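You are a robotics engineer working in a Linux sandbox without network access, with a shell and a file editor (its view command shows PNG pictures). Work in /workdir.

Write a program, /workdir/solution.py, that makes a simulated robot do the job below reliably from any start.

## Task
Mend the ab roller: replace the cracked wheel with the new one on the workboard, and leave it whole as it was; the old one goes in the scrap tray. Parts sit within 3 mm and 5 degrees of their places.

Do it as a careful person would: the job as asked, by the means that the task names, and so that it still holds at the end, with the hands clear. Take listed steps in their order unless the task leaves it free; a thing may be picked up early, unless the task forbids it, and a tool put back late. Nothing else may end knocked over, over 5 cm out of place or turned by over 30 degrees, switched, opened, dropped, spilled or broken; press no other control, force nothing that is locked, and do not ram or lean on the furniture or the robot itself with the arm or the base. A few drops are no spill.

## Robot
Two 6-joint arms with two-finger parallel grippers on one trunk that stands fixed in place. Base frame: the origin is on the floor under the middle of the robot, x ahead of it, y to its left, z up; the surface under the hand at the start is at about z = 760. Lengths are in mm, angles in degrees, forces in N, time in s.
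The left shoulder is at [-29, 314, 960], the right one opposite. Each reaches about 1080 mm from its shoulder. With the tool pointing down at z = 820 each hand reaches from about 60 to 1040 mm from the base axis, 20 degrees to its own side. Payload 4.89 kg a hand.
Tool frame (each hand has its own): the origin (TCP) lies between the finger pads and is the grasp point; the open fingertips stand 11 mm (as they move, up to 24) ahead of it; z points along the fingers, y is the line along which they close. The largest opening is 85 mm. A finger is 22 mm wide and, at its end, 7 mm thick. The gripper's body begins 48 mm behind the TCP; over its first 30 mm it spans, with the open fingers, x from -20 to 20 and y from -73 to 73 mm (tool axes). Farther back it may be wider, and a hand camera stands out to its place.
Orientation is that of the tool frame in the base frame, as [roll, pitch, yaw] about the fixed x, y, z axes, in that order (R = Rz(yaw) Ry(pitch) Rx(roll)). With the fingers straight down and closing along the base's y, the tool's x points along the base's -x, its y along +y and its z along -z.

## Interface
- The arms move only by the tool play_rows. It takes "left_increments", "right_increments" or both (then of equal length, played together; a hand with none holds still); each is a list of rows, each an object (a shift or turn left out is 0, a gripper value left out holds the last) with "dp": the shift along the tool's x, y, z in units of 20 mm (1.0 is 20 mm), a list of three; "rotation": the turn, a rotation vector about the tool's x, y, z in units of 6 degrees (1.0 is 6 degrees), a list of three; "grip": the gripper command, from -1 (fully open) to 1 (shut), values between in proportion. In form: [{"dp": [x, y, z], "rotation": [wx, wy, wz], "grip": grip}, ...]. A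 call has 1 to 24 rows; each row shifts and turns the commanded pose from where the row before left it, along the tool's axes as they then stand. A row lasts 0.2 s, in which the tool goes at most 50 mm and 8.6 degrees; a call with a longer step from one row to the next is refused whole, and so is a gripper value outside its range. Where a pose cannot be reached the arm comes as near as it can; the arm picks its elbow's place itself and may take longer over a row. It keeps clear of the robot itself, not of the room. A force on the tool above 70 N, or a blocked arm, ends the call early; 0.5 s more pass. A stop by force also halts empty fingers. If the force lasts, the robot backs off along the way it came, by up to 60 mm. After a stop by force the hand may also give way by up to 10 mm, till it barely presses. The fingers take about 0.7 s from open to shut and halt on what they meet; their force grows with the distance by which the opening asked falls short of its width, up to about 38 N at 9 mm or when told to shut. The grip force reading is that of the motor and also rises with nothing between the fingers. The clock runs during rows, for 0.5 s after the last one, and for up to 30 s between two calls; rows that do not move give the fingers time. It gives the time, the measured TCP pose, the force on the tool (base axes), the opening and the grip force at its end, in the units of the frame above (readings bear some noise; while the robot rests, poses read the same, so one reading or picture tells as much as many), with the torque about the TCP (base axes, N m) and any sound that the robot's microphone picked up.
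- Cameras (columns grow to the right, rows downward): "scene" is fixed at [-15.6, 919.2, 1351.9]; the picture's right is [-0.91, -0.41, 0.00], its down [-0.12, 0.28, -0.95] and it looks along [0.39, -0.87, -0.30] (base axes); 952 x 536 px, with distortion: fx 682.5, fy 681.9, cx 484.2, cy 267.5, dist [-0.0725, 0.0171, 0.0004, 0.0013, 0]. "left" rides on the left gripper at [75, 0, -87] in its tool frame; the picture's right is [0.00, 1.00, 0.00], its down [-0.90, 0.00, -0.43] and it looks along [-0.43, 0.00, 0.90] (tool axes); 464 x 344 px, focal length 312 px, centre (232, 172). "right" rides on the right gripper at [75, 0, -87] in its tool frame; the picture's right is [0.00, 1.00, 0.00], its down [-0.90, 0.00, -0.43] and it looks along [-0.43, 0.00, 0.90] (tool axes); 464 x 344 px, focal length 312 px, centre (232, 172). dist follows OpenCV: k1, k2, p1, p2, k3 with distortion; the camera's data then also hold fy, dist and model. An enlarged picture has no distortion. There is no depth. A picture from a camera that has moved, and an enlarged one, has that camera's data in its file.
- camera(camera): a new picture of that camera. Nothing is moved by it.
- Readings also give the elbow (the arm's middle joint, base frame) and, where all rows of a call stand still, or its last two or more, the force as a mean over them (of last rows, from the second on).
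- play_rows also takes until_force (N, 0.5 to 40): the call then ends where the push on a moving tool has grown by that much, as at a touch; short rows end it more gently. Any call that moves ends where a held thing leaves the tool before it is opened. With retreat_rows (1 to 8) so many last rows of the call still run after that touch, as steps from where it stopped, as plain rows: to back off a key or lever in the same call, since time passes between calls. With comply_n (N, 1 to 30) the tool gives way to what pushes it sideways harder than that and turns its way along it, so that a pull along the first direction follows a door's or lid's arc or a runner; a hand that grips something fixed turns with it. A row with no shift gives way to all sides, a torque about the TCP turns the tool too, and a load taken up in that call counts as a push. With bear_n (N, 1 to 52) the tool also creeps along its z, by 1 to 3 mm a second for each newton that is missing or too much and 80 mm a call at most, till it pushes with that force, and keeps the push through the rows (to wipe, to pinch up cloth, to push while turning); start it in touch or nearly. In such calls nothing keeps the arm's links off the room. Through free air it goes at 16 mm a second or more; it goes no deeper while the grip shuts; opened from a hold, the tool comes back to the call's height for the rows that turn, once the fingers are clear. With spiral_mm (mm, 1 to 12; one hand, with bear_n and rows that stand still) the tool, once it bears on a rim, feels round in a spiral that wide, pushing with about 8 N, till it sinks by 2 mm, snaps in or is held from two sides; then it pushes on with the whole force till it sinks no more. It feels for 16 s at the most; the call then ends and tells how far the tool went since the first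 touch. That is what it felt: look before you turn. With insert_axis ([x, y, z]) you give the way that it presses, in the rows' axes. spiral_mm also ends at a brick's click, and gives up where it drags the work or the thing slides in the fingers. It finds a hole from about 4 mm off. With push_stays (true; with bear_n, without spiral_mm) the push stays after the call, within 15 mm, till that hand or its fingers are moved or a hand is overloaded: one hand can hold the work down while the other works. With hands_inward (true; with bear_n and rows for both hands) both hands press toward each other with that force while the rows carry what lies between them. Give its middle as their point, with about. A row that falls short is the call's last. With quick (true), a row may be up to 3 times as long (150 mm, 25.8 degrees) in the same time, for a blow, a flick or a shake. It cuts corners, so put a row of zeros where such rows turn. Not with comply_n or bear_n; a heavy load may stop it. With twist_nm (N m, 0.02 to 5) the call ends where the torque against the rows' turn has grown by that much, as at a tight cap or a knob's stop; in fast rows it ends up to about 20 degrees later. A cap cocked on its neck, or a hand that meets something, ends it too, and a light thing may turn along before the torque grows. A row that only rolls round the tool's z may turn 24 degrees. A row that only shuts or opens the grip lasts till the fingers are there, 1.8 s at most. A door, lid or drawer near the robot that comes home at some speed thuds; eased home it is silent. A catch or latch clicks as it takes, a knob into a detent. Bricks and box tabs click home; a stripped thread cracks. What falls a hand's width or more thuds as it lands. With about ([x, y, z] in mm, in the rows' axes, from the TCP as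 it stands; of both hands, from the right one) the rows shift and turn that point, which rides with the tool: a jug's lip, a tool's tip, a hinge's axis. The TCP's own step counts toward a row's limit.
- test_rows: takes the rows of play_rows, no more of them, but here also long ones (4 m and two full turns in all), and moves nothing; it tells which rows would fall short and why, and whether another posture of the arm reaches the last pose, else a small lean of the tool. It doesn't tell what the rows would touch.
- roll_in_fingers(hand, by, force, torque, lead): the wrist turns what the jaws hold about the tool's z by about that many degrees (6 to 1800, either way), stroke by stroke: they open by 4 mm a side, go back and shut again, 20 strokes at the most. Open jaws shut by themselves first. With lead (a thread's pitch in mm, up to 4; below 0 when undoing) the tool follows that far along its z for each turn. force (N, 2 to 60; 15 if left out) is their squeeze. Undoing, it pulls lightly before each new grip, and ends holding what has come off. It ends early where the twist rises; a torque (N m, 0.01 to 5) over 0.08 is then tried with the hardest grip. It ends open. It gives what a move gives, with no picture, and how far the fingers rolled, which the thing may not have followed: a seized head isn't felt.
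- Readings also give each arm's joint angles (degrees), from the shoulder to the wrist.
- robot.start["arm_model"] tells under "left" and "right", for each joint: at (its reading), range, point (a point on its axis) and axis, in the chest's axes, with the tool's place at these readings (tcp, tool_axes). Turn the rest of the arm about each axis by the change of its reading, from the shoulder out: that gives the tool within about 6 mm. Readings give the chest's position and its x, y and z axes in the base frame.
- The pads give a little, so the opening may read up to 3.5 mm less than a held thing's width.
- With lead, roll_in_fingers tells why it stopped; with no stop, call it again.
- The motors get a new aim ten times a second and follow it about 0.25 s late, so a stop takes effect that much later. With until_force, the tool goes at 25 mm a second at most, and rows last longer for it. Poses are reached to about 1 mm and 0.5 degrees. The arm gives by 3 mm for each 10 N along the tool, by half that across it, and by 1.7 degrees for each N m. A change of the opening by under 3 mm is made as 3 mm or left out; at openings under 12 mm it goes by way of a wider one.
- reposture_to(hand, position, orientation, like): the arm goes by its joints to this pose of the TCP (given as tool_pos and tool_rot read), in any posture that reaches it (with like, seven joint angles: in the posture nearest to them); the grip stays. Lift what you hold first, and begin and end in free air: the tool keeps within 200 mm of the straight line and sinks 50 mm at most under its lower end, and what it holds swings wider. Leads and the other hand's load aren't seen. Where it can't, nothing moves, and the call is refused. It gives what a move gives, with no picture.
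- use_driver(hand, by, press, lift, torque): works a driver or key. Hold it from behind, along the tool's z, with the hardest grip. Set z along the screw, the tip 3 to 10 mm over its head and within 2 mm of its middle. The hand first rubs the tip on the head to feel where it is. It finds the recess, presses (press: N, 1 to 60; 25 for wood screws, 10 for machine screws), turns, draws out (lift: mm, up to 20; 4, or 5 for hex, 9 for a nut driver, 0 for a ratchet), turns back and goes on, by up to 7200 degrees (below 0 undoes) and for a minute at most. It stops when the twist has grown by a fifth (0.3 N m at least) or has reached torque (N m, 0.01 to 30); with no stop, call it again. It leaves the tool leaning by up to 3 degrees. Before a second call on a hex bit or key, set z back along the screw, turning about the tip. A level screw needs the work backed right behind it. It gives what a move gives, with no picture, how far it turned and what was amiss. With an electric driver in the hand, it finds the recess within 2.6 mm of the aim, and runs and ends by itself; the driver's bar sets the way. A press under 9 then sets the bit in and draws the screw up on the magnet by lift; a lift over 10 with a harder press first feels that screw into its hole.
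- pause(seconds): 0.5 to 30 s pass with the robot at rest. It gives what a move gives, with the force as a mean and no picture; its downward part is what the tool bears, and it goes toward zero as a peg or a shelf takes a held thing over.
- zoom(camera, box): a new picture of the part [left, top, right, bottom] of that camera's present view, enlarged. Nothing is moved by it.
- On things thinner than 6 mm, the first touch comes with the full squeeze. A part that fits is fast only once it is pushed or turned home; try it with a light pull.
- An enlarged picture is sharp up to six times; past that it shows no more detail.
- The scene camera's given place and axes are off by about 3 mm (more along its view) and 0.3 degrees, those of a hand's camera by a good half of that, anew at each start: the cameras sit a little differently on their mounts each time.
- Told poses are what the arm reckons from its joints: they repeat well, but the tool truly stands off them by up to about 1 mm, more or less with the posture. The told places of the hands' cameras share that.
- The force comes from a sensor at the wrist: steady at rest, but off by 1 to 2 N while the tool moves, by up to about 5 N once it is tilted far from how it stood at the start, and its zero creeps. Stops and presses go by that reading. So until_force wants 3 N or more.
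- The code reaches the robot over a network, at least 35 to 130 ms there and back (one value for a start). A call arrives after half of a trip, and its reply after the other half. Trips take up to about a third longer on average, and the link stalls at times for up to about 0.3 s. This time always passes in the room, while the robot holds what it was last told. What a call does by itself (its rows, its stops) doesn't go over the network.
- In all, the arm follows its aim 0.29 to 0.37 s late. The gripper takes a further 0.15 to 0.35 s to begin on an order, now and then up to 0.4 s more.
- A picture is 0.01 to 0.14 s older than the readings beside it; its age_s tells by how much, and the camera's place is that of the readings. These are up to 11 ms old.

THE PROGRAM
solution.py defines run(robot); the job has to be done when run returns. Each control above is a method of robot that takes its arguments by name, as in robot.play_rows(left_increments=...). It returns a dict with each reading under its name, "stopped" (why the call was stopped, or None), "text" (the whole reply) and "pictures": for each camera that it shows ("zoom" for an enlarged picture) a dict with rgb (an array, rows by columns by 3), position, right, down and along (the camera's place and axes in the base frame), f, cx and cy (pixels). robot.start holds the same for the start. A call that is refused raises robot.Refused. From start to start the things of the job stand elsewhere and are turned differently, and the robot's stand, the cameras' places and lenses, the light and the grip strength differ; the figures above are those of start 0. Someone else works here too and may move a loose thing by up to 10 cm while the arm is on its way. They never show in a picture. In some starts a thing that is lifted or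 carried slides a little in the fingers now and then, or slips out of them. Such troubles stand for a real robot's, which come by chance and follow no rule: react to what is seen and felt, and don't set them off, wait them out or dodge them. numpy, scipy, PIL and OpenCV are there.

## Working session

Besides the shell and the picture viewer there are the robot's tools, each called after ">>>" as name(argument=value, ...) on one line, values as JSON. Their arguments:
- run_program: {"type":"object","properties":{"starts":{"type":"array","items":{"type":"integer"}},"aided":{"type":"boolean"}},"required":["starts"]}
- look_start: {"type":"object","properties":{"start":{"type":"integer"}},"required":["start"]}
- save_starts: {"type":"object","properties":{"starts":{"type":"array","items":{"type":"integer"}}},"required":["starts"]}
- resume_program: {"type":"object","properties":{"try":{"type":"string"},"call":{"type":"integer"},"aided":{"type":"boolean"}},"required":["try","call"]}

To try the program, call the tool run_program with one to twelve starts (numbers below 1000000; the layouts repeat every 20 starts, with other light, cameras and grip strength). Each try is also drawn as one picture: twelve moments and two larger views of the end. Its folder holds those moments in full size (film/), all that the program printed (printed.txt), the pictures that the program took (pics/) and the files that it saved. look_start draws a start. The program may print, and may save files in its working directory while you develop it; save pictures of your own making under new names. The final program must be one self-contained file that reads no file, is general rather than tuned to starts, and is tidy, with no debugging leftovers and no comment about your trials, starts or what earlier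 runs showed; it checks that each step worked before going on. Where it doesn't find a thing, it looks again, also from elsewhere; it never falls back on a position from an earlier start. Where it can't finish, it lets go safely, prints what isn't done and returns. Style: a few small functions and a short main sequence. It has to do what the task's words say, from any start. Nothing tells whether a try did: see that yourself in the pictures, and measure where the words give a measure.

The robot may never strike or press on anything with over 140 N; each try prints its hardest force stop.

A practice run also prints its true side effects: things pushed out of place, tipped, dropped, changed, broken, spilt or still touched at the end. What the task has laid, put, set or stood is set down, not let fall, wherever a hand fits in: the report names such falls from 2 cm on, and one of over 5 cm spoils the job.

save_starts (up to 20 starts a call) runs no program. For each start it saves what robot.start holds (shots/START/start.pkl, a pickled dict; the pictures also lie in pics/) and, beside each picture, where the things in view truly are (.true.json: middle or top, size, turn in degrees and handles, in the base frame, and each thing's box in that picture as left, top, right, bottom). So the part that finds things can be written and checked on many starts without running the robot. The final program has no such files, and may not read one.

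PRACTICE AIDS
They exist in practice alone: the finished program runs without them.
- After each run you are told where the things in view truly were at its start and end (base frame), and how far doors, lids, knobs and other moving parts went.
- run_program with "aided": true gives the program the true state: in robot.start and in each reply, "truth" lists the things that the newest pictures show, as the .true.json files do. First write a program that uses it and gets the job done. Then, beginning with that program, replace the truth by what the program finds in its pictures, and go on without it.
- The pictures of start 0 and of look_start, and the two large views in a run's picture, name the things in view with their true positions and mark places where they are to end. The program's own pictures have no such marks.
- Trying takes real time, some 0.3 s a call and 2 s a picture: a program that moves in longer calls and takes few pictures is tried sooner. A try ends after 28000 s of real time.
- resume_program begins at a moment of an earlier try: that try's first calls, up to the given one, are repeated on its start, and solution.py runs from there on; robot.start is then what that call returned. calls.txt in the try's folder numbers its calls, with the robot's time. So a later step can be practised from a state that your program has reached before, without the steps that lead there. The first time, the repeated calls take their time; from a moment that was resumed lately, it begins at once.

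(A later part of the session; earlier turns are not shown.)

```bash
cd /workdir; wc -l main.py; cat main.py
```

```text
576 main.py
"""Mend the ab roller: swap its cracked wheel for the new one and scrap the old one.

The right hand does the work and sees with its own camera, by fitting edge models of the
parts to its pictures. The left hand holds the roller down while the top grip is pulled
off. Lengths are in mm, angles in degrees, forces in N; poses are 4x4 in the base frame.
"""
from contextlib import suppress
from dataclasses import dataclass, replace

import cv2
import numpy as np
from numpy.linalg import inv, norm
from scipy.spatial.transform import Rotation

TABLE = 760
OVERVIEW = TABLE + 450      # height from which a hand looks round, clear of everything
LEFT_REST = (380, 420, OVERVIEW)
SURVEY = [(x, y) for x in (560, 760, 360) for y in (-330, -80, 170, -580)]
NEARBY = [(0, 0), (0, -130), (0, 130), (-130, 0), (130, 0), (0, -300), (0, 300)]
HAND_CORNERS = [(0, 0, 0), (0, 60, -60), (0, -60, -60), (0, 0, -130), (75, 0, -87)]
TIP_OVER_WHEEL, GRIP_OVER_WHEEL = 60, 69    # above the middle of the roller's upper wheel
TIP_OVER_BOARD = 215
HEAVY = 3.1                 # more than any one part weighs, less than a part and the axle
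ATTEMPTS = 7
RANDOM = np.random.default_rng(0)


class Setback(Exception):
    """A step did not work."""


# ---- Poses ----

def frame(place=(0, 0, 0), turn=(0, 0, 0)):
    """Pose(s) from a place and a rotation vector."""
    place, turn = np.broadcast_arrays(np.asarray(place, float), np.asarray(turn, float))
    pose = np.tile(np.eye(4), place.shape[:-1] + (1, 1))
    pose[..., :3, :3] = Rotation.from_rotvec(turn.copy(), degrees=True).as_matrix()
    pose[..., :3, 3] = place
    return pose


def place_of(pose):
    return pose[..., :3, 3]


def turn_of(pose):
    return Rotation.from_matrix(pose[:3, :3]).as_rotvec(degrees=True)


def yaw_of(pose):
    return np.degrees(np.arctan2(pose[1, 0], pose[0, 0]))


def is_level(pose, within=10):
    return pose[..., 2, 2] > np.cos(np.radians(within))


def raised(pose, by):
    return frame((0, 0, by)) @ pose


def at_height(pose, z):
    return raised(pose, z - pose[2, 3])


def spun(pose, by):
    return pose @ frame(turn=np.multiply.outer(by, (0, 0, 1)))


def upright(place, yaw):
    return frame(place, (0, 0, yaw))


def levelled(pose):
    """The pose without a tilt so small that it is only noise."""
    return upright(place_of(pose), yaw_of(pose)) if is_level(pose, 3) else pose


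def apart(a, b):
    """The level distance between two poses."""
    return norm((place_of(a) - place_of(b))[..., :2], axis=-1)


DOWN = frame(turn=(0, 180, 0))


# ---- Parts: edges are rows of a point and a direction, about the part's middle ----

def ring(radius, z, count):
    angle = (np.arange(count) + 0.5) * 2 * np.pi / count
    c, s = np.cos(angle), np.sin(angle)
    return np.c_[radius * c, radius * s, np.full(count, z), -s, c, np.zeros(count)]


def bars(start, end, y, z, count, every):
    bar = np.array([(x, y, z, 1, 0, 0) for x in np.linspace(start, end, count)]).reshape(-1, 3)
    return np.vstack([bar @ frame(turn=(0, 0, a))[:3, :3] for a in range(0, 360, every)]).reshape(-1, 6)


def leanings(tilt, count):
    return tilt * ring(1, 0, count)[:, :3]


@dataclass
class Shape:
    edges: np.ndarray
    least_match: float
    freedom: tuple              # the shifts and turns that a fit may vary
    face: np.ndarray = None     # where its colour shows
    postures: tuple = ((0, 0, 0),)      # the turns in which it is searched for
    spins: tuple = (0,)         # the turns about its axis that are then told apart
    heading: float = -90        # the yaw at which the hand works on it
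    half_height: float = 0
    hold: np.ndarray = None     # the pose of the tool that grasps it
    thickness: float = 0        # between the fingers
    opening: float = 85


WHEEL = Shape(np.vstack([ring(73.8, 10.5, 30), ring(66, 13, 60), ring(61, 13, 60), ring(60.8, -12.5, 60),
                         ring(18.8, 15, 36), ring(10.4, 15, 24),
                         bars(22, 56, 2.8, 11, 6, 60), bars(22, 56, -2.8, 11, 6, 60)]),
              0.65, (1, 1, 1, 1, 1, 1), ring(63.5, 13, 40), spins=range(0, 60, 3), half_height=15,
              hold=frame((42, 0, 14)) @ DOWN, thickness=6, opening=22)
LEANING_WHEEL = replace(WHEEL, postures=[(0, 0, 0), *leanings(25, 6), *leanings(50, 10)])
GRIP = Shape(np.vstack([ring(25.2, -50, 48), ring(16.5, 51, 24), ring(15, 53, 24)]),
             0.55, (1, 1, 1, 0, 0, 0), ring(8, 53, 12), heading=90, half_height=53,
             hold=frame((0, 0, 18)) @ DOWN, thickness=34, opening=70)
HELD_GRIP = replace(GRIP, edges=GRIP.edges[(GRIP.edges[:, 2] < 0) | (GRIP.edges[:, 0] < -7)], freedom=(1, 1, 1, 1, 1, 0))
TRAY = Shape(bars(-75, 75, 88.5, 30, 32, 90), 1.0, (1, 1, 1, 0, 0, 1), ring(40, 0, 12),
             postures=[(0, 0, yaw) for yaw in range(0, 90, 6)])
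AXLE_TIP = Shape(np.vstack([ring(8.2, 0.4, 36), ring(10, -2.4, 36)]), 0.9, (1, 1, 0, 0, 0, 0))


@dataclass(eq=False)
class Part:
    name: str
    shape: Shape
    colour: str
    parking: tuple = None       # how far ahead of and beside the axle it waits to go back on
    pose: np.ndarray = None     # where it was last seen or held
    seat: np.ndarray = None     # where it belongs on the axle


def above(part):
    """The tool's pose from which it goes straight in to grasp the part."""
    return part.pose @ frame((0, 0, 35 + part.shape.half_height)) @ part.shape.hold


# ---- Seeing ----

class View:
    """One picture, as a field of edge directions that a shape's edges can be matched with."""

    def __init__(self, picture):
        self.rgb, self.eye = picture['rgb'], np.array(picture['position'], float)
        lens = [[picture['f'], 0, picture['cx'] - 0.5], [0, picture['f'], picture['cy'] - 0.5], [0, 0, 1]]
        self.lens = np.array(lens) @ np.array([picture['right'], picture['down'], picture['along']])
        image = cv2.GaussianBlur(np.sqrt(self.rgb.astype(np.float32)), (0, 0), 0.7)
        slope = cv2.Sobel(image, -1, 1, 0) + 1j * cv2.Sobel(image, -1, 0, 1)
        field = (slope ** 2).sum(2) / (cv2.GaussianBlur((abs(slope) ** 2).sum(2), (0, 0), 2) + 0.5)
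        field = np.dstack([field.real, field.imag]).astype(np.float32)
        self.fields = {blur: cv2.GaussianBlur(field, (0, 0), blur) for blur in (4, 2, 1, 0.5)}

    def project(self, edges, poses):
        """Pixels and picture directions of the edges, for each pose."""
        turn = self.lens @ poses[:, :3, :3]
        point = turn @ edges[:, :3].T + ((place_of(poses) - self.eye) @ self.lens.T)[:, :, None]
        along = turn @ edges[:, 3:].T
        u, v = (point[:, :2] / point[:, 2:]).astype(np.float32).swapaxes(0, 1)
        return u, v, along[:, 0] - u * along[:, 2], along[:, 1] - v * along[:, 2]

    def match(self, edges, poses, blur):
        """How well the picture's edges run along the given ones, for each pose."""
        scores = []
        for first in range(0, len(poses), 500):
            u, v, du, dv = self.project(edges, poses[first:first + 500])
            seen = cv2.remap(self.fields[blur], u, v, cv2.INTER_LINEAR)
            agree = seen[..., 0] * (dv * dv - du * du) - 2 * seen[..., 1] * du * dv
            scores.append((agree / (du * du + dv * dv + 1e-9)).mean(1))
        sights = self.eye - place_of(poses)
        facing = (sights * poses[:, :3, 2]).sum(1) > 0.45 * norm(sights, axis=1)
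        return np.concatenate(scores) * facing      # seen edge-on, a ring would match any straight line

    def colour(self, shape, pose):
        u, v, _, _ = self.project(shape.face, pose[None])
        red, _, blue = cv2.remap(self.rgb, u, v, cv2.INTER_NEAREST)[0].T + 1.0
        ratio = np.percentile(blue / red, 70)
        return 'blue' if ratio > 1.6 else 'red' if ratio < 0.55 else 'grey'

    def refine(self, shape, guesses, spread, blurs=(2, 1, 0.5)):
        """The best pose near any of the guesses (cross-entropy method), or None if it fits badly."""
        fits = []
        for guess in guesses:
            mean, scatter = np.zeros(6), np.diag(spread) * shape.freedom
            for blur in np.repeat(blurs, 5):
                tries = mean + RANDOM.standard_normal((300, len(scatter))) @ scatter
                scores = self.match(shape.edges, guess @ frame(tries[:, :3], tries[:, 3:]), blur)
                best = tries[np.argsort(scores)[-30:]]
                mean, scatter = best.mean(0), (best - mean) / np.sqrt(len(best))
            fits.append(guess @ frame(mean[:3], mean[3:]))
        scores = self.match(shape.edges, np.array(fits), 0.5)
        return fits[scores.argmax()] if scores.max() >= shape.least_match else None

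    def search(self, shape, colour, low, high, allowed, last=None):
        """The best pose of such a part between two heights, among those that are allowed, or None."""
        v, u = np.mgrid[:self.rgb.shape[0]:4, :self.rgb.shape[1]:4].reshape(2, -1)
        rays = np.c_[u, v, np.ones(len(u))] @ inv(self.lens).T
        places = np.vstack([self.eye + rays * (z - self.eye[2]) / rays[:, 2:] for z in np.arange(low, high, 10)])
        poses, found = upright(places[allowed(frame(places))], shape.heading), []
        if not len(poses):
            return None
        postures = frame(turn=shape.postures)
        scores = np.array([self.match(shape.edges[::3], poses @ posture, 2) for posture in postures])
        poses, scores = poses @ postures[scores.argmax(0)], scores.max(0)
        sights = place_of(poses) - self.eye
        directions = sights / norm(sights, axis=1)[:, None]
        for _ in range(6):
            peak = scores.argmax()
            scores[norm(directions - directions[peak], axis=1) < 0.06] = -np.inf
            turned = spun(poses[peak], shape.spins)
            guess = turned[self.match(shape.edges, turned, 2).argmax()]
            guesses = frame(np.outer((-0.08, 0, 0.08), sights[peak])) @ guess
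            found.append(self.refine(shape, guesses, (3, 3, 5, 4, 4, 2)))
        found = [(pose, 0) for pose in found if pose is not None and low - 10 < pose[2, 3] < high + 10]
        if last is not None:        # most likely it is still where it was
            found.append((self.refine(shape, [last], (3, 3, 3, 1, 1, 1)), 0.3))
        rated = [(self.match(shape.edges, pose[None], 0.5)[0] + bonus, pose) for pose, bonus in found
                 if pose is not None and allowed(pose) and self.colour(shape, pose) == colour]
        return max(rated, key=lambda entry: entry[0], default=(0, None))[1]


# ---- Moving ----

class Hand:
    def __init__(self, robot, side):
        self.robot, self.side, self.reading = robot, side, robot.start
        self.part = self.grasp = None       # what it carries, and that part's pose in the tool frame
        self.tare = 0                       # the weight that it reads when empty

    def read(self, name):
        return self.reading[f'{self.side}_{name}']

    @property
    def pose(self):
        turn = Rotation.from_euler('xyz', self.read('tool_rot'), degrees=True)
        return frame(self.read('tool_pos'), turn.as_rotvec(degrees=True))

    def play(self, rows, **options):
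        """Play the rows, keep track of the carried part, and tell whether the rows were stopped."""
        for first in range(0, len(rows), 24):
            try:
                self.reading = self.robot.play_rows(**{f'{self.side}_increments': rows[first:first + 24]}, **options)
            except self.robot.Refused as refusal:
                raise Setback(f'a move was refused ({refusal})') from refusal
            if self.part:
                self.part.pose = self.pose @ self.grasp
                if not self.holds(self.part):
                    self.part = None
                    raise Setback('it slipped out of the fingers')
            if self.reading['stopped']:
                return True
        return False

    def rows_to(self, goal, step):
        """A straight way to the goal, on which the wrist never turns through its back."""
        start, end = (np.r_[place_of(pose), turn_of(pose @ DOWN)] for pose in (self.pose, goal))
        shift, turn = norm((end - start).reshape(2, 3), axis=1)
        if shift < 0.8 and turn < 0.8:
            return []
        count = int(max(shift / step, turn / 8)) + 1
        way = np.linspace(start, end, count + 1)
        poses = frame(way[:, :3], way[:, 3:]) @ DOWN
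        return [{'dp': (place_of(row) / 20).tolist(), 'rotation': (turn_of(row) / 6).tolist()}
                for row in inv(poses[:-1]) @ poses[1:]]

    def move(self, goal, step=40):
        if self.play(self.rows_to(goal, step)) or norm(place_of(self.pose) - place_of(goal)) > 15:
            raise Setback(self.reading['stopped'] or f'the {self.side} hand fell short')

    def touch(self, goal, force):
        """Go gently towards the goal and tell whether something was met."""
        return self.play(self.rows_to(goal, 5), until_force=force)

    def descend(self, goal):
        """Go gently to a goal that should be in free air."""
        if self.touch(goal, 8):
            raise Setback('something is in the way')

    def travel(self, goal, height):
        """Go up to the height, across, and down to the goal."""
        if self.pose[2, 3] < height - 5:
            self.move(at_height(self.pose, height))
        self.move(at_height(goal, max(height, goal[2, 3])))
        if goal[2, 3] < height - 2:
            self.descend(goal)

    def open(self, width):
        self.part = None
        self.play([{'grip': 1 - 2 * width / 85}])

    def weigh(self):
        self.play([{}] * 3)
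        return -self.read('ft_force')[2]

    def overladen(self):
        """Does more hang on the hand than the one part?"""
        return self.weigh() - self.tare > HEAVY

    def look(self):
        return View(self.robot.camera(camera=self.side)['pictures'][self.side])

    def holds(self, part):
        return 0.7 < self.read('gripper_width') / part.shape.thickness < 1.4

    def check_grasp(self, part):
        """See how the part sits in the fingers now: it may have slid, drooped or gone."""
        shape = HELD_GRIP if part.shape is GRIP else part.shape
        guesses = [raised(part.pose, -slide) for slide in (0, 5, 10, 15)]
        pose = self.look().refine(shape, guesses, (3, 1.5, 3, 0.3, 3, 1), (4, 2, 1, 0.5))
        if pose is None or not self.holds(part):
            raise Setback('it is not properly in the fingers')
        part.pose, self.part, self.grasp = pose, part, inv(self.pose) @ pose


# ---- The job ----

class Mender:
    def __init__(self, robot):
        self.right, self.left = Hand(robot, 'right'), Hand(robot, 'left')
        self.grip, self.good = Part('grip', GRIP, 'grey', (105, 155)), Part('good wheel', WHEEL, 'blue', (0, 290))
        self.cracked, self.new = Part('cracked wheel', WHEEL, 'grey'), Part('new wheel', WHEEL, 'blue')
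        self.tray = Part('scrap tray', TRAY, 'red')
        self.tip = None             # the top of the axle
        self.clear = OVERVIEW       # the height at which the empty hand travels

    def search_from(self, viewpoints, part, shape, low, high, allowed):
        for viewpoint in viewpoints:
            with suppress(Setback):     # a view from as near as the arm gets will do
                self.right.travel(viewpoint, viewpoint[2, 3])
            pose = self.right.look().search(shape, part.colour, low, high, allowed, part.pose)
            if pose is not None:
                part.pose = levelled(pose)
                return
        raise Setback(f'the {part.name} is not to be seen')

    def survey(self):
        """Find the roller, the new wheel and the tray before anything is touched."""
        self.left.travel(frame(LEFT_REST) @ DOWN, OVERVIEW)
        viewpoints = [upright((x, y, OVERVIEW), GRIP.heading) @ DOWN for x, y in SURVEY]
        for part, low, high in ((self.good, 110, 240), (self.new, 15, 85), (self.tray, 0, 70)):
            self.search_from(viewpoints, part, part.shape, TABLE + low, TABLE + high, is_level)
            viewpoints.sort(key=lambda viewpoint: apart(viewpoint, self.right.pose))
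        self.tip = raised(self.good.pose, TIP_OVER_WHEEL)
        self.find(self.good, GRIP.heading)
        self.choose_spoke(self.good)
        self.tip = raised(self.good.pose, TIP_OVER_WHEEL)
        self.good.seat = self.good.pose
        self.new.seat = self.cracked.pose = raised(self.good.pose, -2 * WHEEL.half_height)
        self.grip.seat = self.grip.pose = upright(place_of(raised(self.good.pose, GRIP_OVER_WHEEL)), GRIP.heading)

    def find(self, part, heading=None):
        """Find the part again, at or round the place where it was last."""
        last, board = part.pose, self.tip[2, 3] - TIP_OVER_BOARD

        def allowed(poses):
            places = place_of(poses)
            distinct = [norm(places - place_of(wheel.pose), axis=-1) > 20 for wheel in self.other_wheels(part)]
            supported = (places[..., 2] < board + 90) | self.on_axle(poses)
            return np.all([apart(poses, last) < 450, supported, *distinct], axis=0)

        self.clear = self.tip[2, 3] + 115
        viewpoints = [upright((last[0, 3] + x, last[1, 3] + y, self.clear), heading or part.shape.heading)
                      @ frame((-25, 0, 0)) @ DOWN for x, y in NEARBY]
        shape, low = LEANING_WHEEL if part.shape is WHEEL else part.shape, board - 15 + part.shape.half_height
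        self.search_from(viewpoints, part, shape, low, low + (40 if shape is TRAY else 200), allowed)

    def other_wheels(self, part):
        wheels = (self.good, self.cracked, self.new) if part.shape is WHEEL else ()
        return [wheel for wheel in wheels if wheel is not part and wheel.pose is not None]

    def choose_spoke(self, wheel, rank=0):
        """Turn the wheel's frame to a spoke that is easy for the wrist and keeps the hand from the axle."""
        def effort(pose):
            room = min(apart(pose @ WHEEL.hold @ frame(HAND_CORNERS), self.tip).min(), 130)
            return abs(yaw_of(pose) - WHEEL.heading) / 5 - (0 if self.on_axle(pose) else room)

        wheel.pose = sorted(spun(wheel.pose, range(0, 360, 60)), key=effort)[rank]

    def look_closely(self, part):
        """Measure the part from just above it, following it if it has shifted a little."""
        for _ in range(3):
            expected = part.pose
            self.right.descend(above(part))
            pose = self.right.look().refine(part.shape, [expected], (3, 3, 3, 1, 1, 1))
            if pose is None:
                break
            part.pose = levelled(pose)
            if apart(pose, expected) < 3:
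                return
        raise Setback('it is not where it was')

    def on_axle(self, pose):
        return (apart(pose, self.tip) < 12) & (pose[..., 2, 3] > self.tip[2, 3] - 110)

    def aside(self, part):
        """A place to set the part down, on the roller's side that is away from the tray."""
        (ahead, beside), side = part.parking, np.sign(self.tip[1, 3] - self.tray.pose[1, 3])
        offset = (ahead, side * beside, part.shape.half_height + 5 - TIP_OVER_BOARD)
        return upright(place_of(self.tip) + offset, part.shape.heading)

    def in_tray(self, part):
        for _ in range(2):      # the second look is from straight above the tray
            self.find(self.tray)
        return upright(place_of(raised(self.tray.pose, part.shape.half_height + 5)), part.shape.heading)

    def on_seat(self, part):
        """The part's seat, centred under the axle's tip as seen from where the hand will thread it."""
        for gap in (8, 30, 55):
            entry = upright(place_of(raised(self.tip, part.shape.half_height + gap)), yaw_of(part.seat))
            self.right.travel(entry @ part.shape.hold, self.clear)
            guesses = self.tip @ frame([(0, 0, 0), (4, 4, 0), (4, -4, 0), (-4, 4, 0), (-4, -4, 0)])
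            tip = self.right.look().refine(AXLE_TIP, guesses, (2, 2, 0, 0, 0, 0))
            if tip is not None:
                self.tip = tip
                break
        return upright((*place_of(self.tip)[:2], part.seat[2, 3]), yaw_of(part.seat))

    def take(self, part, attempt):
        """Find the part and grasp it; tell where it stood."""
        hand = self.right
        hand.open(part.shape.opening)
        self.find(part)
        if part.shape is WHEEL:
            self.choose_spoke(part, attempt // 2)
        hand.travel(above(part), self.clear)
        hand.tare = hand.weigh()
        self.look_closely(part)
        origin, goal = part.pose, part.pose @ part.shape.hold
        if hand.touch(goal, 8) and hand.pose[2, 3] > goal[2, 3] + 8:
            raise Setback('the fingers cannot get down to it')
        hand.open(0)
        if part is self.grip and self.on_axle(origin):
            self.pull_off()
        hand.check_grasp(part)
        return origin

    def pull_off(self):
        """Pull the grasped grip off the axle while the left fingertips press on a spoke."""
        right, left = self.right, self.left
        spoke = spun(self.good.pose, 60 * round((150 - yaw_of(self.good.pose)) / 60))
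        press = spoke @ frame((48, 0, 12), (0, 0, 180)) @ frame(turn=(0, -40, 0)) @ DOWN @ frame((-11, 0, -24))
        standoff = spoke @ frame((60, 0, 80)) @ inv(spoke) @ press
        try:
            left.open(0)
            left.move(standoff)
            left.move(raised(press, 15), 20)
            if not left.touch(raised(press, -12), 8):
                raise Setback('the left hand missed the spoke')
            right.play(right.rows_to(raised(right.pose, 30), 2.5))
            if right.weigh() - right.tare > 10 or not right.holds(self.grip):
                right.open(GRIP.opening)
                raise Setback('it does not come off')
            self.grip.pose = raised(self.grip.pose, 30)
        finally:
            left.move(standoff)
            left.move(frame(LEFT_REST) @ DOWN)

    def lift(self, part, height):
        """Lift the held part; off the axle in stages, as one that binds would draw the axle from its cup."""
        hand, threaded, distance = self.right, self.on_axle(part.pose), apart(part.pose, self.tip)
        overhang = 160 if any(self.on_axle(wheel.pose) for wheel in self.other_wheels(part)) else 110
        if not threaded and distance < overhang:        # draw it out from under the roller first
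            outward = (place_of(part.pose) - place_of(self.tip))[:2] * (overhang / distance - 1)
            hand.move(frame((*outward, 20)) @ hand.pose, 5)
        start, rise = hand.pose, height - part.pose[2, 3]
        for stage in np.linspace(0, rise, 2 + int(abs(rise) / 27) * threaded)[1:]:
            hand.move(raised(start, stage), 15)
            if threaded and hand.overladen():
                hand.touch(start, 15)
                hand.open(part.shape.opening)
                raise Setback('it binds on the axle')

    def put(self, part, target):
        """Carry the held part over the axle's height to the target, set it down and see that it is there."""
        hand, half = self.right, part.shape.half_height
        threading = self.on_axle(target)
        carry = self.tip[2, 3] + half + 25
        entry = carry - 17 if threading else target[2, 3] + 40
        self.lift(part, carry)
        hand.move(at_height(target, carry) @ inv(hand.grasp), 20)
        for _ in range(2):
            hand.check_grasp(part)
            hand.descend(at_height(target, entry) @ inv(hand.grasp))
        self.lower(part, target, threading)
        if threading and part is self.grip:
            self.press_home()
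        hand.open(part.shape.opening)
        hand.move(raised(hand.pose, 35 + half), 20)
        self.look_closely(part)
        twist = yaw_of(inv(target) @ part.pose)
        if apart(part.pose, target) > 10 or part.pose[2, 3] > target[2, 3] + 3 or threading and abs(twist) > 2.5:
            raise Setback('it does not sit as it should')

    def lower(self, part, target, threading):
        """Lower the part till it rests; if it catches on the axle, feel for the way in."""
        hand = self.right
        for _ in range(3):
            touched = hand.touch(raised(hand.pose, target[2, 3] - 30 - part.pose[2, 3]), 5)
            hand.check_grasp(part)
            if touched and part.pose[2, 3] < target[2, 3] + 4:
                return
            if threading:
                hand.play([{}] * 2, bear_n=8, spiral_mm=4, insert_axis=(-hand.pose[2, :3]).tolist())
        raise Setback('it does not go down')

    def press_home(self):
        """Press the grip on; it is fast when a small lift takes the roller's weight along."""
        hand = self.right
        for _ in range(3):
            hand.play([{}] * 12, bear_n=50)
            pressed = hand.pose
            for _ in range(12):     # the arm has to relax before the tool rises
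                if hand.pose[2, 3] < pressed[2, 3] + 2:
                    hand.play(hand.rows_to(raised(hand.pose, 4), 2))
            fast = hand.overladen()
            hand.touch(raised(pressed, -15), 8)
            if fast:
                return
        hand.open(GRIP.opening)
        raise Setback('it does not snap on')

    def let_go(self, part, origin):
        """After a setback: put back or set down what is still held, open the fingers and rise."""
        hand = self.right
        with suppress(Setback):
            if hand.part:
                self.put(part, origin)
        with suppress(Setback):
            if hand.part:
                hand.touch(at_height(hand.pose, TABLE), 5)
        hand.open(part.shape.opening)
        hand.play(hand.rows_to(at_height(hand.pose, self.clear), 20))

    def transfer(self, part, destination):
        """Take the part to where destination(part) says, starting over after a setback."""
        for attempt in range(ATTEMPTS):
            origin = part.pose
            try:
                target = destination(part)
                origin = self.take(part, attempt)
                self.put(part, target)
                return
            except Setback as trouble:
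                print(f'Setback with the {part.name}: {trouble}')
                self.let_go(part, origin)
        raise Setback(f'gave up on the {part.name}')


def run(robot):
    job = Mender(robot)
    steps = [('take the grip off', job.grip, job.aside),
             ('take the good wheel off', job.good, job.aside),
             ('scrap the cracked wheel', job.cracked, job.in_tray),
             ('fit the new wheel', job.new, job.on_seat),
             ('refit the good wheel', job.good, job.on_seat),
             ('refit the grip', job.grip, job.on_seat)]
    try:
        job.survey()
        while steps:
            job.transfer(*steps[0][1:])
            steps.pop(0)
        job.right.play(job.right.rows_to(at_height(job.right.pose, OVERVIEW), 40))
        print('The ab roller is mended.')
    except Setback as trouble:
        print(f'Stopped: {trouble}. Not done: {", ".join(step[0] for step in steps)}.')
```

```bash
cd /workdir; cat dev_tail.py; echo ------; cat dev_drop.py; ls; ls runs | tail -20
```

```text
# ================= development wrapper =================
import builtins, time
_run = run
LOG = open('log.txt', 'w')
def log(*a):
    builtins.print(*a, file=LOG); LOG.flush()
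np.set_printoptions(precision=1, suppress=True, linewidth=200)
def tilt_of(pose): return np.degrees(np.arccos(min(pose[2, 2], 1)))
def P(pose): return 'None' if pose is None else '%s y%.1f t%.1f' % (place_of(pose), yaw_of(pose), tilt_of(pose))
TRUTH = []; NPIC = [0]; CALLS = [0]
class Spy:
    def __init__(s, r): s.r, s.start, s.Refused = r, r.start, r.Refused
    def play_rows(s, **k):
        r = s.r.play_rows(**k); CALLS[0] += 1
        side = 'left' if 'left_increments' in k else 'right'; rows = k[side + '_increments']
        o = {a: b for a, b in k.items() if 'incr' not in a}
        log('  #%d %s n%d %s %s -> t%.0f %s %s F%s w%s %s' % (CALLS[0], side[0], len(rows), rows[0].get('grip', ''), o or '', r['t'], r[side + '_tool_pos'], r[side + '_tool_rot'], r[side + '_ft_force'], r[side + '_gripper_width'], (r['stopped'] or '')[:110]))
        if 'spiral_mm' in k: builtins.print('   spiral', r[side + '_tool_pos'][2], (r['stopped'] or '')[:100])
        if 'heard' in r['text']: log('     ', [l for l in r['text'].split('\n') if 'heard' in l])
        return r
    def camera(s, **k):
        r = s.r.camera(**k); CALLS[0] += 1; NPIC[0] += 1
        TRUTH[:] = r.get('truth', []); log('  #%d picture' % CALLS[0])
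        return r
def near_truth(shape, pose):
    names = {id(WHEEL): 'wheel', id(LEANING_WHEEL): 'wheel', id(GRIP): 'grip', id(HELD_GRIP): 'grip', id(TRAY): 'scrap', id(AXLE_TIP): 'axle'}
    c = [t for t in TRUTH if names.get(id(shape), 'grip') in t['name']]
    if not c or pose is None: return ''
    t = min(c, key=lambda t: norm(np.array(t.get('centre', t.get('top'))) - place_of(pose)))
    return 'err %s truth y%s t%s' % (place_of(pose) - t.get('centre', t.get('top')), t.get('yaw'), t.get('tilt'))
_refine, _search, DEPTH = View.refine, View.search, [0]
def refine(s, shape, *a, **k):
    p = _refine(s, shape, *a, **k)
    if not DEPTH[0]: log('    refine', P(p), '' if p is None else 's%.2f' % s.match(shape.edges, p[None], .5)[0], near_truth(shape, p))
    return p
def search(s, shape, colour, *a, **k):
    DEPTH[0] += 1; t = time.time(); p = _search(s, shape, colour, *a, **k); DEPTH[0] -= 1
    log('    search', colour, P(p), '' if p is None else 's%.2f' % s.match(shape.edges, p[None], .5)[0], near_truth(shape, p), '%.1fs' % (time.time() - t))
    return p
View.refine, View.search = refine, search
def wrap(name):
    f = getattr(Mender, name)
    def g(s, *a, **k):
        log(name, *[x.name for x in a if isinstance(x, Part)]); return f(s, *a, **k)
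    setattr(Mender, name, g)
for n in ('take', 'put', 'let_go', 'pull_off', 'press_home', 'on_seat', 'lower'): wrap(n)
_over = Hand.overladen
def over(s):
    r = _over(s); log('    load %.1f' % (-s.read('ft_force')[2] - s.tare)); return r
Hand.overladen = over
def print(*a):
    log('PRINT', *a); builtins.print(' '.join(map(str, a))[:170], '#%d' % CALLS[0])
def run(robot):
    _run(Spy(robot))
------

# ---- injected drops ----
_play = Spy.play_rows
PLAN = {}
_put = Mender.put
def put(s, part, target):
    PLAN['n'] = PLAN.get('n', -1) + 1; PLAN['part'] = part
    return _put(s, part, target)
Mender.put = put
def play_rows(s, **k):
    if 'rng' not in PLAN:
        PLAN['rng'] = g = np.random.default_rng(int(s.start['pictures']['scene']['rgb'].astype(np.int64).sum()) + SALT)
        PLAN['at'] = set(DROPS(g))
    rows, g = k.get('right_increments', []), PLAN['rng']
    if PLAN.get('n') in PLAN['at'] and len(k) == 1 and len(rows) > 5 and norm(rows[0].get('dp', [0, 0])[:2]) > 0.5:
        PLAN['at'].discard(PLAN['n'])
        j = int(g.integers(3, len(rows) - 1)); tilt = g.uniform(0, 1)
        builtins.print('DROP %s row %d/%d tilt %.2f' % (PLAN['part'].name, j, len(rows), tilt))
        rows = [dict(r) for r in rows[:j + 2]]
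        rows[-3]['grip'] = 1 - 2 * PLAN['part'].shape.opening / 85
        for r in rows[-3:]: r['rotation'] = [0, -1.4 * tilt, 0]
        _play(s, right_increments=rows)
        r = dict(_play(s, right_increments=[{'rotation': [0, 1.4 * tilt, 0]}] * 3 + [{'grip': 1}])); r['stopped'] = 'injected'
        t = s.r.camera(camera='scene').get('truth', []); CALLS[0] += 1
        builtins.print('   ', [(x['name'][:8], [int(c) for c in x['centre']], x.get('tilt')) for x in t if 'wheel' in x['name'] and (x.get('tilt') or 1)])
        return r
    return _play(s, **k)
Spy.play_rows = play_rows
aided1.py
aided2.py
c1.py
c2.py
c3.py
c4.py
c5.py
dev_drop.py
dev_tail.py
ds.py
e2.py
eng.py
exp1.py
lib_head.py
main.py
main2.py
main_v1.py
mont.py
picof.py
pics
runs
shots
solution.py
start0
t1.py
t2.py
t3.py
t4.py
t5.py
tab.py
v1.py
vis0.py
012_start30
012_start31
013_start21
014_start21
015_start21
016_start32
016_start33
016_start34
017_start35
017_start36
017_start37
017_start38
017_start39
017_start40
018_start41
018_start42
018_start43
018_start44
018_start45
018_start46
```

```bash
cd /workdir; ls runs/018_start42; sed -n 515,600p runs/018_start42/log.txt | cut -c1-230
```

```text
calls.txt
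film
film.png
log.txt
pics
printed.txt
solution.py
  #351 r n3   -> t744 [566.2, -245.6, 1104.1] [-179.8, -0.2, 90.4] F[-0.4, 0.1, 0.1] w22.1 
  #352 r n23   -> t749 [566.2, -204.9, 1104.3] [179.8, -0.2, -89.8] F[-0.1, -0.1, 0.4] w22.1 
  #353 r n8  {'until_force': 8} -> t751 [566.7, -204.9, 1067.6] [-179.6, 0.1, -89.9] F[0.1, 0.3, 0.8] w22.1 
  #354 picture
    refine [ 564.2 -204.3  988.8] y-89.8 t0.0 s1.52 err [ -1.8   0.7 105.8] truth y-89.0 t0
take grip
  #355 r n1 -0.6470588235294117  -> t753 [566.7, -204.9, 1067.7] [-179.6, 0.1, -90.1] F[-0.2, 0.5, 0.7] w70.0 
  #356 r n1   -> t754 [566.8, -205.0, 1103.7] [-179.6, 0.1, -90.1] F[-0.2, -0.7, 0.1] w70.0 
  #357 r n6   -> t756 [667.7, -385.5, 1102.8] [179.9, 0.2, -90.1] F[-0.2, -0.3, 0.7] w70.0 
  #358 picture
    search grey [ 668.  -359.4  826.8] y90.0 t0.0 s1.64 err [-1.   0.6 -0.2] truth y-90.0 t0 0.8s
  #359 r n1   -> t758 [668.4, -358.7, 1104.1] [179.9, 0.0, -90.1] F[-0.4, -0.3, 1.0] w70.0 
  #360 r n24  {'until_force': 8} -> t763 [668.3, -359.0, 985.8] [179.9, 0.1, -90.1] F[-0.3, 0.1, 0.6] w70.0 
  #361 r n11  {'until_force': 8} -> t766 [668.0, -359.8, 932.4] [180.0, 0.1, -90.1] F[-0.4, -0.1, 0.7] w70.0 
  #362 r n3   -> t768 [667.9, -359.8, 932.4] [180.0, 0.1, -90.1] F[0.1, 0.1, 0.8] w70.0 
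  #363 picture
    refine [ 667.9 -359.4  827.2] y90.0 t0.0 s1.70 err [-1.1  0.6  0.2] truth y-90.0 t0
  #364 r n18  {'until_force': 8} -> t772 [667.8, -359.5, 846.2] [179.7, -0.4, -90.1] F[-0.3, 0.0, 0.5] w70.0 
  #365 r n1 1.0  -> t774 [667.7, -359.5, 846.4] [179.8, -0.4, -89.9] F[-0.5, -0.1, 1.6] w33.6 
  #366 picture
    refine [ 666.2 -359.8  827.9] y90.0 t0.3 s1.55 err [-1.8  0.2  0.9] truth y-90.0 t0
put grip
  #367 r n16   -> t778 [666.7, -359.3, 1084.3] [179.7, -0.4, -89.9] F[-0.3, 0.2, -0.4] w32.9 
  #368 r n10   -> t781 [567.9, -206.2, 1087.1] [-177.8, -1.4, -90.0] F[9.2, -2.9, 2.5] w33.1 
  #369 picture
    refine [ 572.  -192.2 1043.5] y89.3 t11.8 s0.57 err [ 1.  25.8  8.5] truth y-86.0 t19
  #370 r n5  {'until_force': 8} -> t783 [561.2, -225.3, 1088.5] [175.1, 10.2, -90.4] F[-0.4, 0.1, -0.4] w33.1 
  #371 picture
    refine [ 579.7 -190.1 1046.8] y90.5 t13.3 s0.62 err [21.7 38.9 11.8] truth y-82.0 t10
  #372 r n6  {'until_force': 8} -> t785 [544.2, -247.9, 1081.6] [177.1, 23.3, -90.0] F[-0.7, 1.3, -1.0] w33.1 
lower grip
  #373 r n17  {'until_force': 5} -> t787 [544.6, -248.1, 1049.6] [177.1, 23.3, -90.0] F[-1.3, 0.8, -0.3] w33.1 stopped in row 9 (right hand): the force on the tool changed by as much as was asked; the commanded pose now l
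  #374 picture
    refine None  
PRINT Setback with the grip: it is not properly in the fingers
let_go grip
put grip
  #375 r n2   -> t789 [543.9, -247.6, 1074.9] [177.1, 23.3, -90.0] F[-1.0, 0.3, -0.9] w33.1 
  #376 r n3   -> t790 [543.9, -247.6, 1074.7] [177.1, 23.3, -90.0] F[-1.0, 0.7, -1.3] w33.1 
    load 2.1
  #377 r n2   -> t791 [545.0, -248.1, 1098.8] [177.1, 23.3, -90.0] F[-0.8, 0.6, -1.3] w33.1 
  #378 r n3   -> t792 [545.0, -248.0, 1098.9] [177.1, 23.3, -90.0] F[-1.7, 1.0, -1.5] w33.1 
    load 2.3
  #379 r n10   -> t795 [647.9, -403.5, 1098.1] [176.5, 23.6, -90.2] F[-1.1, 1.1, 0.0] w0.0 stopped in row 10 (right hand): the held thing left the tool; the commanded pose is now the measured one
      ['heard: thud']
  #380 r n1 -0.6470588235294117  -> t797 [648.0, -403.5, 1097.9] [176.5, 23.6, -90.2] F[-1.1, 1.2, -0.3] w70.8 
  #381 r n1   -> t798 [648.0, -403.7, 1104.1] [176.5, 23.5, -90.2] F[-1.1, 0.6, -0.5] w70.8 
on_seat grip
  #382 r n6   -> t800 [564.0, -203.5, 1104.0] [-179.9, 0.2, -90.0] F[0.2, -0.5, 0.5] w70.8 
  #383 r n8  {'until_force': 8} -> t802 [563.9, -204.7, 1068.1] [179.9, -0.3, -90.1] F[-0.3, -0.5, 1.5] w70.8 
  #384 picture
    refine [ 564.5 -205.4  988.8] y-89.8 t0.0 s1.51 err [ -1.5  -0.4 105.8] truth y-94.0 t0
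take grip
  #385 r n1 -0.6470588235294117  -> t803 [563.9, -204.7, 1068.3] [179.9, -0.3, -90.1] F[-0.2, -0.4, 0.9] w70.8 
  #386 r n1   -> t804 [564.0, -204.8, 1103.9] [179.9, -0.3, -90.0] F[-0.4, 0.1, 0.6] w70.8 
  #387 r n6   -> t806 [667.9, -385.3, 1102.4] [179.9, 0.5, -90.0] F[-0.2, -0.3, 0.3] w70.8 
  #388 picture
    search grey [ 571.2 -340.   839.3] y90.0 t0.0 s0.60 err [  1.2 -12.   44.3] truth y-138.0 t95 0.7s
  #389 r n3   -> t808 [570.0, -339.8, 1103.6] [-179.7, -0.3, -90.1] F[-0.1, -0.5, 1.0] w70.8 
  #390 r n24  {'until_force': 8} -> t814 [571.0, -339.7, 986.5] [179.7, -0.1, -90.0] F[0.0, 0.2, 0.9] w70.8 
  #391 r n8  {'until_force': 8} -> t816 [571.0, -339.8, 946.8] [179.7, -0.1, -90.0] F[-0.5, -0.2, 0.8] w70.8 
  #392 r n3   -> t818 [571.0, -339.8, 946.8] [179.7, -0.1, -90.0] F[-0.4, 0.3, 0.6] w70.8 
  #393 r n1  {'until_force': 8} -> t819 [571.0, -339.8, 945.7] [179.7, -0.1, -90.0] F[-0.2, 0.2, 0.4] w70.8 
  #394 picture
    refine None  
PRINT Setback with the grip: it is not where it was
let_go grip
  #395 r n1 -0.6470588235294117  -> t820 [570.9, -339.8, 945.8] [179.7, -0.1, -90.0] F[-0.3, 0.5, 0.1] w70.8 
  #396 r n8   -> t822 [569.8, -340.6, 1102.8] [-179.6, 0.2, -90.0] F[-0.1, 0.1, 0.6] w70.8 
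on_seat grip
  #397 r n4   -> t824 [564.3, -205.3, 1103.7] [179.6, -0.2, -90.1] F[0.2, 0.0, 1.0] w70.8 
  #398 r n8  {'until_force': 8} -> t826 [564.4, -205.3, 1067.9] [-179.8, 0.2, -90.1] F[0.0, 0.2, 0.8] w70.8 
  #399 picture
    refine [ 564.3 -205.1  988.8] y-89.8 t0.0 s1.53 err [ -1.7  -0.1 105.8] truth y-94.0 t0
take grip
  #400 r n1 -0.6470588235294117  -> t827 [564.5, -205.2, 1068.1] [-179.8, 0.2, -90.1] F[-0.3, 0.2, 0.9] w70.8 
  #401 r n1   -> t828 [564.7, -205.2, 1103.7] [-179.7, 0.2, -90.1] F[0.1, -0.4, 0.6] w70.8 
  #402 r n4   -> t830 [571.7, -365.2, 1104.5] [179.9, 0.0, -90.0] F[0.0, -0.2, 0.3] w70.8 
  #403 picture
    search grey None   0.8s
  #404 r n4   -> t832 [571.3, -494.9, 1103.5] [179.9, -0.1, -90.0] F[-0.4, 0.0, 0.3] w70.8 
  #405 picture
    search grey None   0.8s
  #406 r n7   -> t835 [571.0, -234.3, 1103.8] [179.9, -0.4, -90.0] F[-0.4, 0.1, 0.3] w70.8 
  #407 picture
    search grey [559.4  83.2 842.8] y90.0 t0.0 s0.61 err [-10.6 411.2  47.8] truth y-138.0 t95 0.9s
```

```bash
cd /workdir; grep -n "PRINT\|search" runs/018_start41/log.txt | cut -c1-200; echo; grep -n "PRINT\|search" runs/018_start46/log.txt | cut -c1-200
```

```text
4:    search blue [ 615.4 -306.5  932.9] y-90.0 t1.2 s0.86 err [ 0.4 -1.5  3.9] truth y-90.0 t0 3.5s
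6:    search blue [ 626.3 -121.2  816.8] y-75.9 t0.5 s1.09 err [ 1.3 -1.2  2.8] truth y-76.0 t0 2.2s
8:    search red [628.4  56.9 795. ] y-89.9 t0.0 s1.72 err [ -4.6 -15.1  17. ] truth y-90.0 tNone 9.2s
11:    search blue [ 616.  -306.   931.3] y-89.9 t0.1 s0.91 err [ 1.  -1.   2.3] truth y-90.0 t0 27.3s
16:    search grey [ 616.  -304.6  999.1] y90.0 t0.0 s0.85 err [1.  0.4 1.1] truth y-90.0 t0 2.6s
64:    search blue [ 614.1 -304.1  931.4] y-89.8 t0.8 s1.17 err [-0.9  0.9  2.4] truth y-89.0 t0 11.0s
89:PRINT Setback with the good wheel: it slipped out of the fingers
97:    search blue [ 616.9 -541.5  784.4] y-88.7 t7.1 s0.94 err [-1.1  0.5  2.4] truth y91.0 t173 16.7s
132:    search red [636.6  77.  755.8] y-90.1 t0.0 s1.75 err [  3.6   5.  -22.2] truth y-90.0 tNone 2.2s
136:    search red [636.2  78.  757.5] y-89.9 t0.0 s1.82 err [  3.2   6.  -20.5] truth y-90.0 tNone 1.8s
141:    search grey [ 613.9 -304.4  900.5] y-89.8 t1.1 s1.10 err [-1.1 -0.4  1.5] truth y-90.0 t0 10.2s
172:PRINT Setback with the cracked wheel: it slipped out of the fingers
178:    search red None   2.2s
181:    search red None   3.9s
184:    search red None   6.1s
187:    search red None   2.2s
190:    search red None   1.9s
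193:    search red None   1.6s
196:    search red None   2.3s
197:PRINT Setback with the cracked wheel: the scrap tray is not to be seen
203:    search red None   2.2s
206:    search red None   1.6s
209:    search red None   2.3s
212:    search red None   2.3s
215:    search red None   3.0s
218:    search red None   2.3s
221:    search red None   1.9s
222:PRINT Setback with the cracked wheel: the scrap tray is not to be seen
228:    search red None   4.0s
231:    search red None   4.2s
234:    search red None   2.5s
237:    search red None   2.6s
240:    search red None   2.5s
243:    search red None   1.4s
246:    search red None   2.3s
247:PRINT Setback with the cracked wheel: the scrap tray is not to be seen
252:    search red None   2.7s
255:    search red None   1.8s
258:    search red None   2.6s
261:    search red None   2.7s
264:    search red None   1.7s
267:    search red None   2.3s
270:    search red None   4.3s
271:PRINT Setback with the cracked wheel: the scrap tray is not to be seen
277:    search red None   4.9s
280:    search red None   4.9s
283:    search red None   2.4s
286:    search red None   2.1s
289:    search red None   2.0s
292:    search red None   3.3s
295:    search red None   6.1s
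296:PRINT Setback with the cracked wheel: the scrap tray is not to be seen
301:    search red None   1.8s
304:    search red None   1.9s
307:    search red None   3.4s
310:    search red None   4.7s
313:    search red None   2.2s
316:    search red None   4.9s
319:    search red None   5.0s
320:PRINT Setback with the cracked wheel: the scrap tray is not to be seen
324:PRINT Stopped: gave up on the cracked wheel. Not done: scrap the cracked wheel, fit the new wheel, refit the good wheel, refit the grip.

5:    search blue [ 464.8 -254.9  927.6] y-90.3 t1.3 s0.91 err [-0.2  0.1 -1.4] truth y-90.0 t0 2.7s
7:    search blue [476.  -71.  814.3] y-76.0 t0.3 s1.12 err [ 1.  -1.   0.3] truth y-76.0 t0 3.1s
9:    search red None   9.1s
12:    search red None   11.0s
15:    search red [480.6 113.9 784.9] y-90.1 t0.0 s1.89 err [-2.4 -8.1  6.9] truth y-90.0 tNone 10.8s
18:    search blue [ 465.2 -255.5  928.7] y-89.9 t0.3 s1.05 err [ 0.2 -0.5 -0.3] truth y-90.0 t0 30.0s
23:    search grey [ 464.7 -255.5  997.8] y90.0 t0.0 s0.96 err [-0.3 -0.5 -0.2] truth y-90.0 t0 0.8s
71:    search blue [ 467.1 -255.4  928.4] y-90.3 t0.2 s1.35 err [ 1.1  0.6 -0.6] truth y-90.0 t0 27.2s
98:PRINT Setback with the good wheel: it slipped out of the fingers
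106:    search blue [ 465.8 -442.2  788.7] y-90.2 t1.0 s1.49 err [ 1.8 -0.2 -0.3] truth y-90.0 t0 17.2s
141:    search red [482.9 121.7 777.9] y-90.0 t0.0 s1.91 err [-0.1 -0.3 -0.1] truth y-90.0 tNone 4.3s
144:    search red [483.2 122.1 776.6] y-90.0 t0.0 s1.79 err [ 0.2  0.1 -1.4] truth y-90.0 tNone 3.9s
149:    search grey [ 466.  -255.8  897.7] y-90.5 t0.5 s1.19 err [ 1.   0.2 -1.3] truth y-90.0 t0 18.8s
180:PRINT Setback with the cracked wheel: it slipped out of the fingers
186:    search red [498.9 128.4 805.5] y-90.2 t0.0 s1.44 err [15.9  5.4 14.5] truth y-90.0 t0 2.0s
189:    search red [501.2 129.2 806.6] y-90.1 t0.0 s1.50 err [18.2  6.2 15.6] truth y-90.0 t0 2.7s
194:    search grey [494.4  69.  812.6] y-89.5 t14.4 s1.35 err [1.4 2.  0.6] truth y-89.0 t17 16.6s
225:PRINT Setback with the cracked wheel: it is not where it was
231:    search red [501.3 129.2 805.4] y-90.1 t0.0 s1.57 err [17.3  6.2 14.4] truth y-90.0 t0 3.5s
233:    search red [501.4 129.2 805.3] y-90.1 t0.0 s1.56 err [17.4  6.2 14.3] truth y-90.0 t0 3.3s
238:    search grey [501.2 127.5 801.2] y-88.8 t11.9 s1.22 err [ 1.2 -0.5 -4.8] truth y-89.0 t12 16.9s
240:PRINT Setback with the cracked wheel: the right hand fell short
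245:    search red [501.5 129.5 805.5] y-89.9 t0.0 s1.59 err [17.5  6.5 14.5] truth y-90.0 t0 2.4s
247:    search red [501.4 129.5 805.3] y-90.0 t0.0 s1.61 err [17.4  6.5 14.3] truth y-90.0 t0 4.9s
252:    search grey [500.9 128.4 804.2] y-148.7 t11.6 s1.36 err [ 0.9  0.4 -1.8] truth y-89.0 t12 16.2s
254:PRINT Setback with the cracked wheel: the right hand fell short
259:    search red [501.7 128.9 805.1] y-90.0 t0.0 s1.48 err [17.7  5.9 14.1] truth y-90.0 t0 4.4s
261:    search red [501.7 128.8 805.4] y-90.1 t0.0 s1.55 err [17.7  5.8 14.4] truth y-90.0 t0 1.6s
266:    search grey [501.  128.  804.1] y-148.8 t11.8 s1.36 err [ 1.  -0.  -1.9] truth y-89.0 t12 20.7s
301:PRINT Setback with the new wheel: injected
314:    search blue [476.3 -71.7 813.5] y-75.7 t0.4 s1.57 err [ 1.3  0.3 -0.5] truth y-76.0 t0 11.4s
354:    search blue [ 465.6 -546.5  772.1] y-90.3 t1.8 s1.47 err [ 0.6 -1.5 -2.9] truth y-90.0 t0 8.8s
372:PRINT Setback with the good wheel: it slipped out of the fingers
386:    search blue [ 464.6 -467.8  783.2] y-90.4 t8.3 s1.45 err [ 1.6  0.2 -0.8] truth y-90.0 t8 12.9s
427:    search grey [ 570.4 -410.2  828.9] y90.0 t0.0 s1.61 err [ 0.4 -1.2  1.9] truth y-90.0 t0 0.6s
470:PRINT The ab roller is mended.
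```

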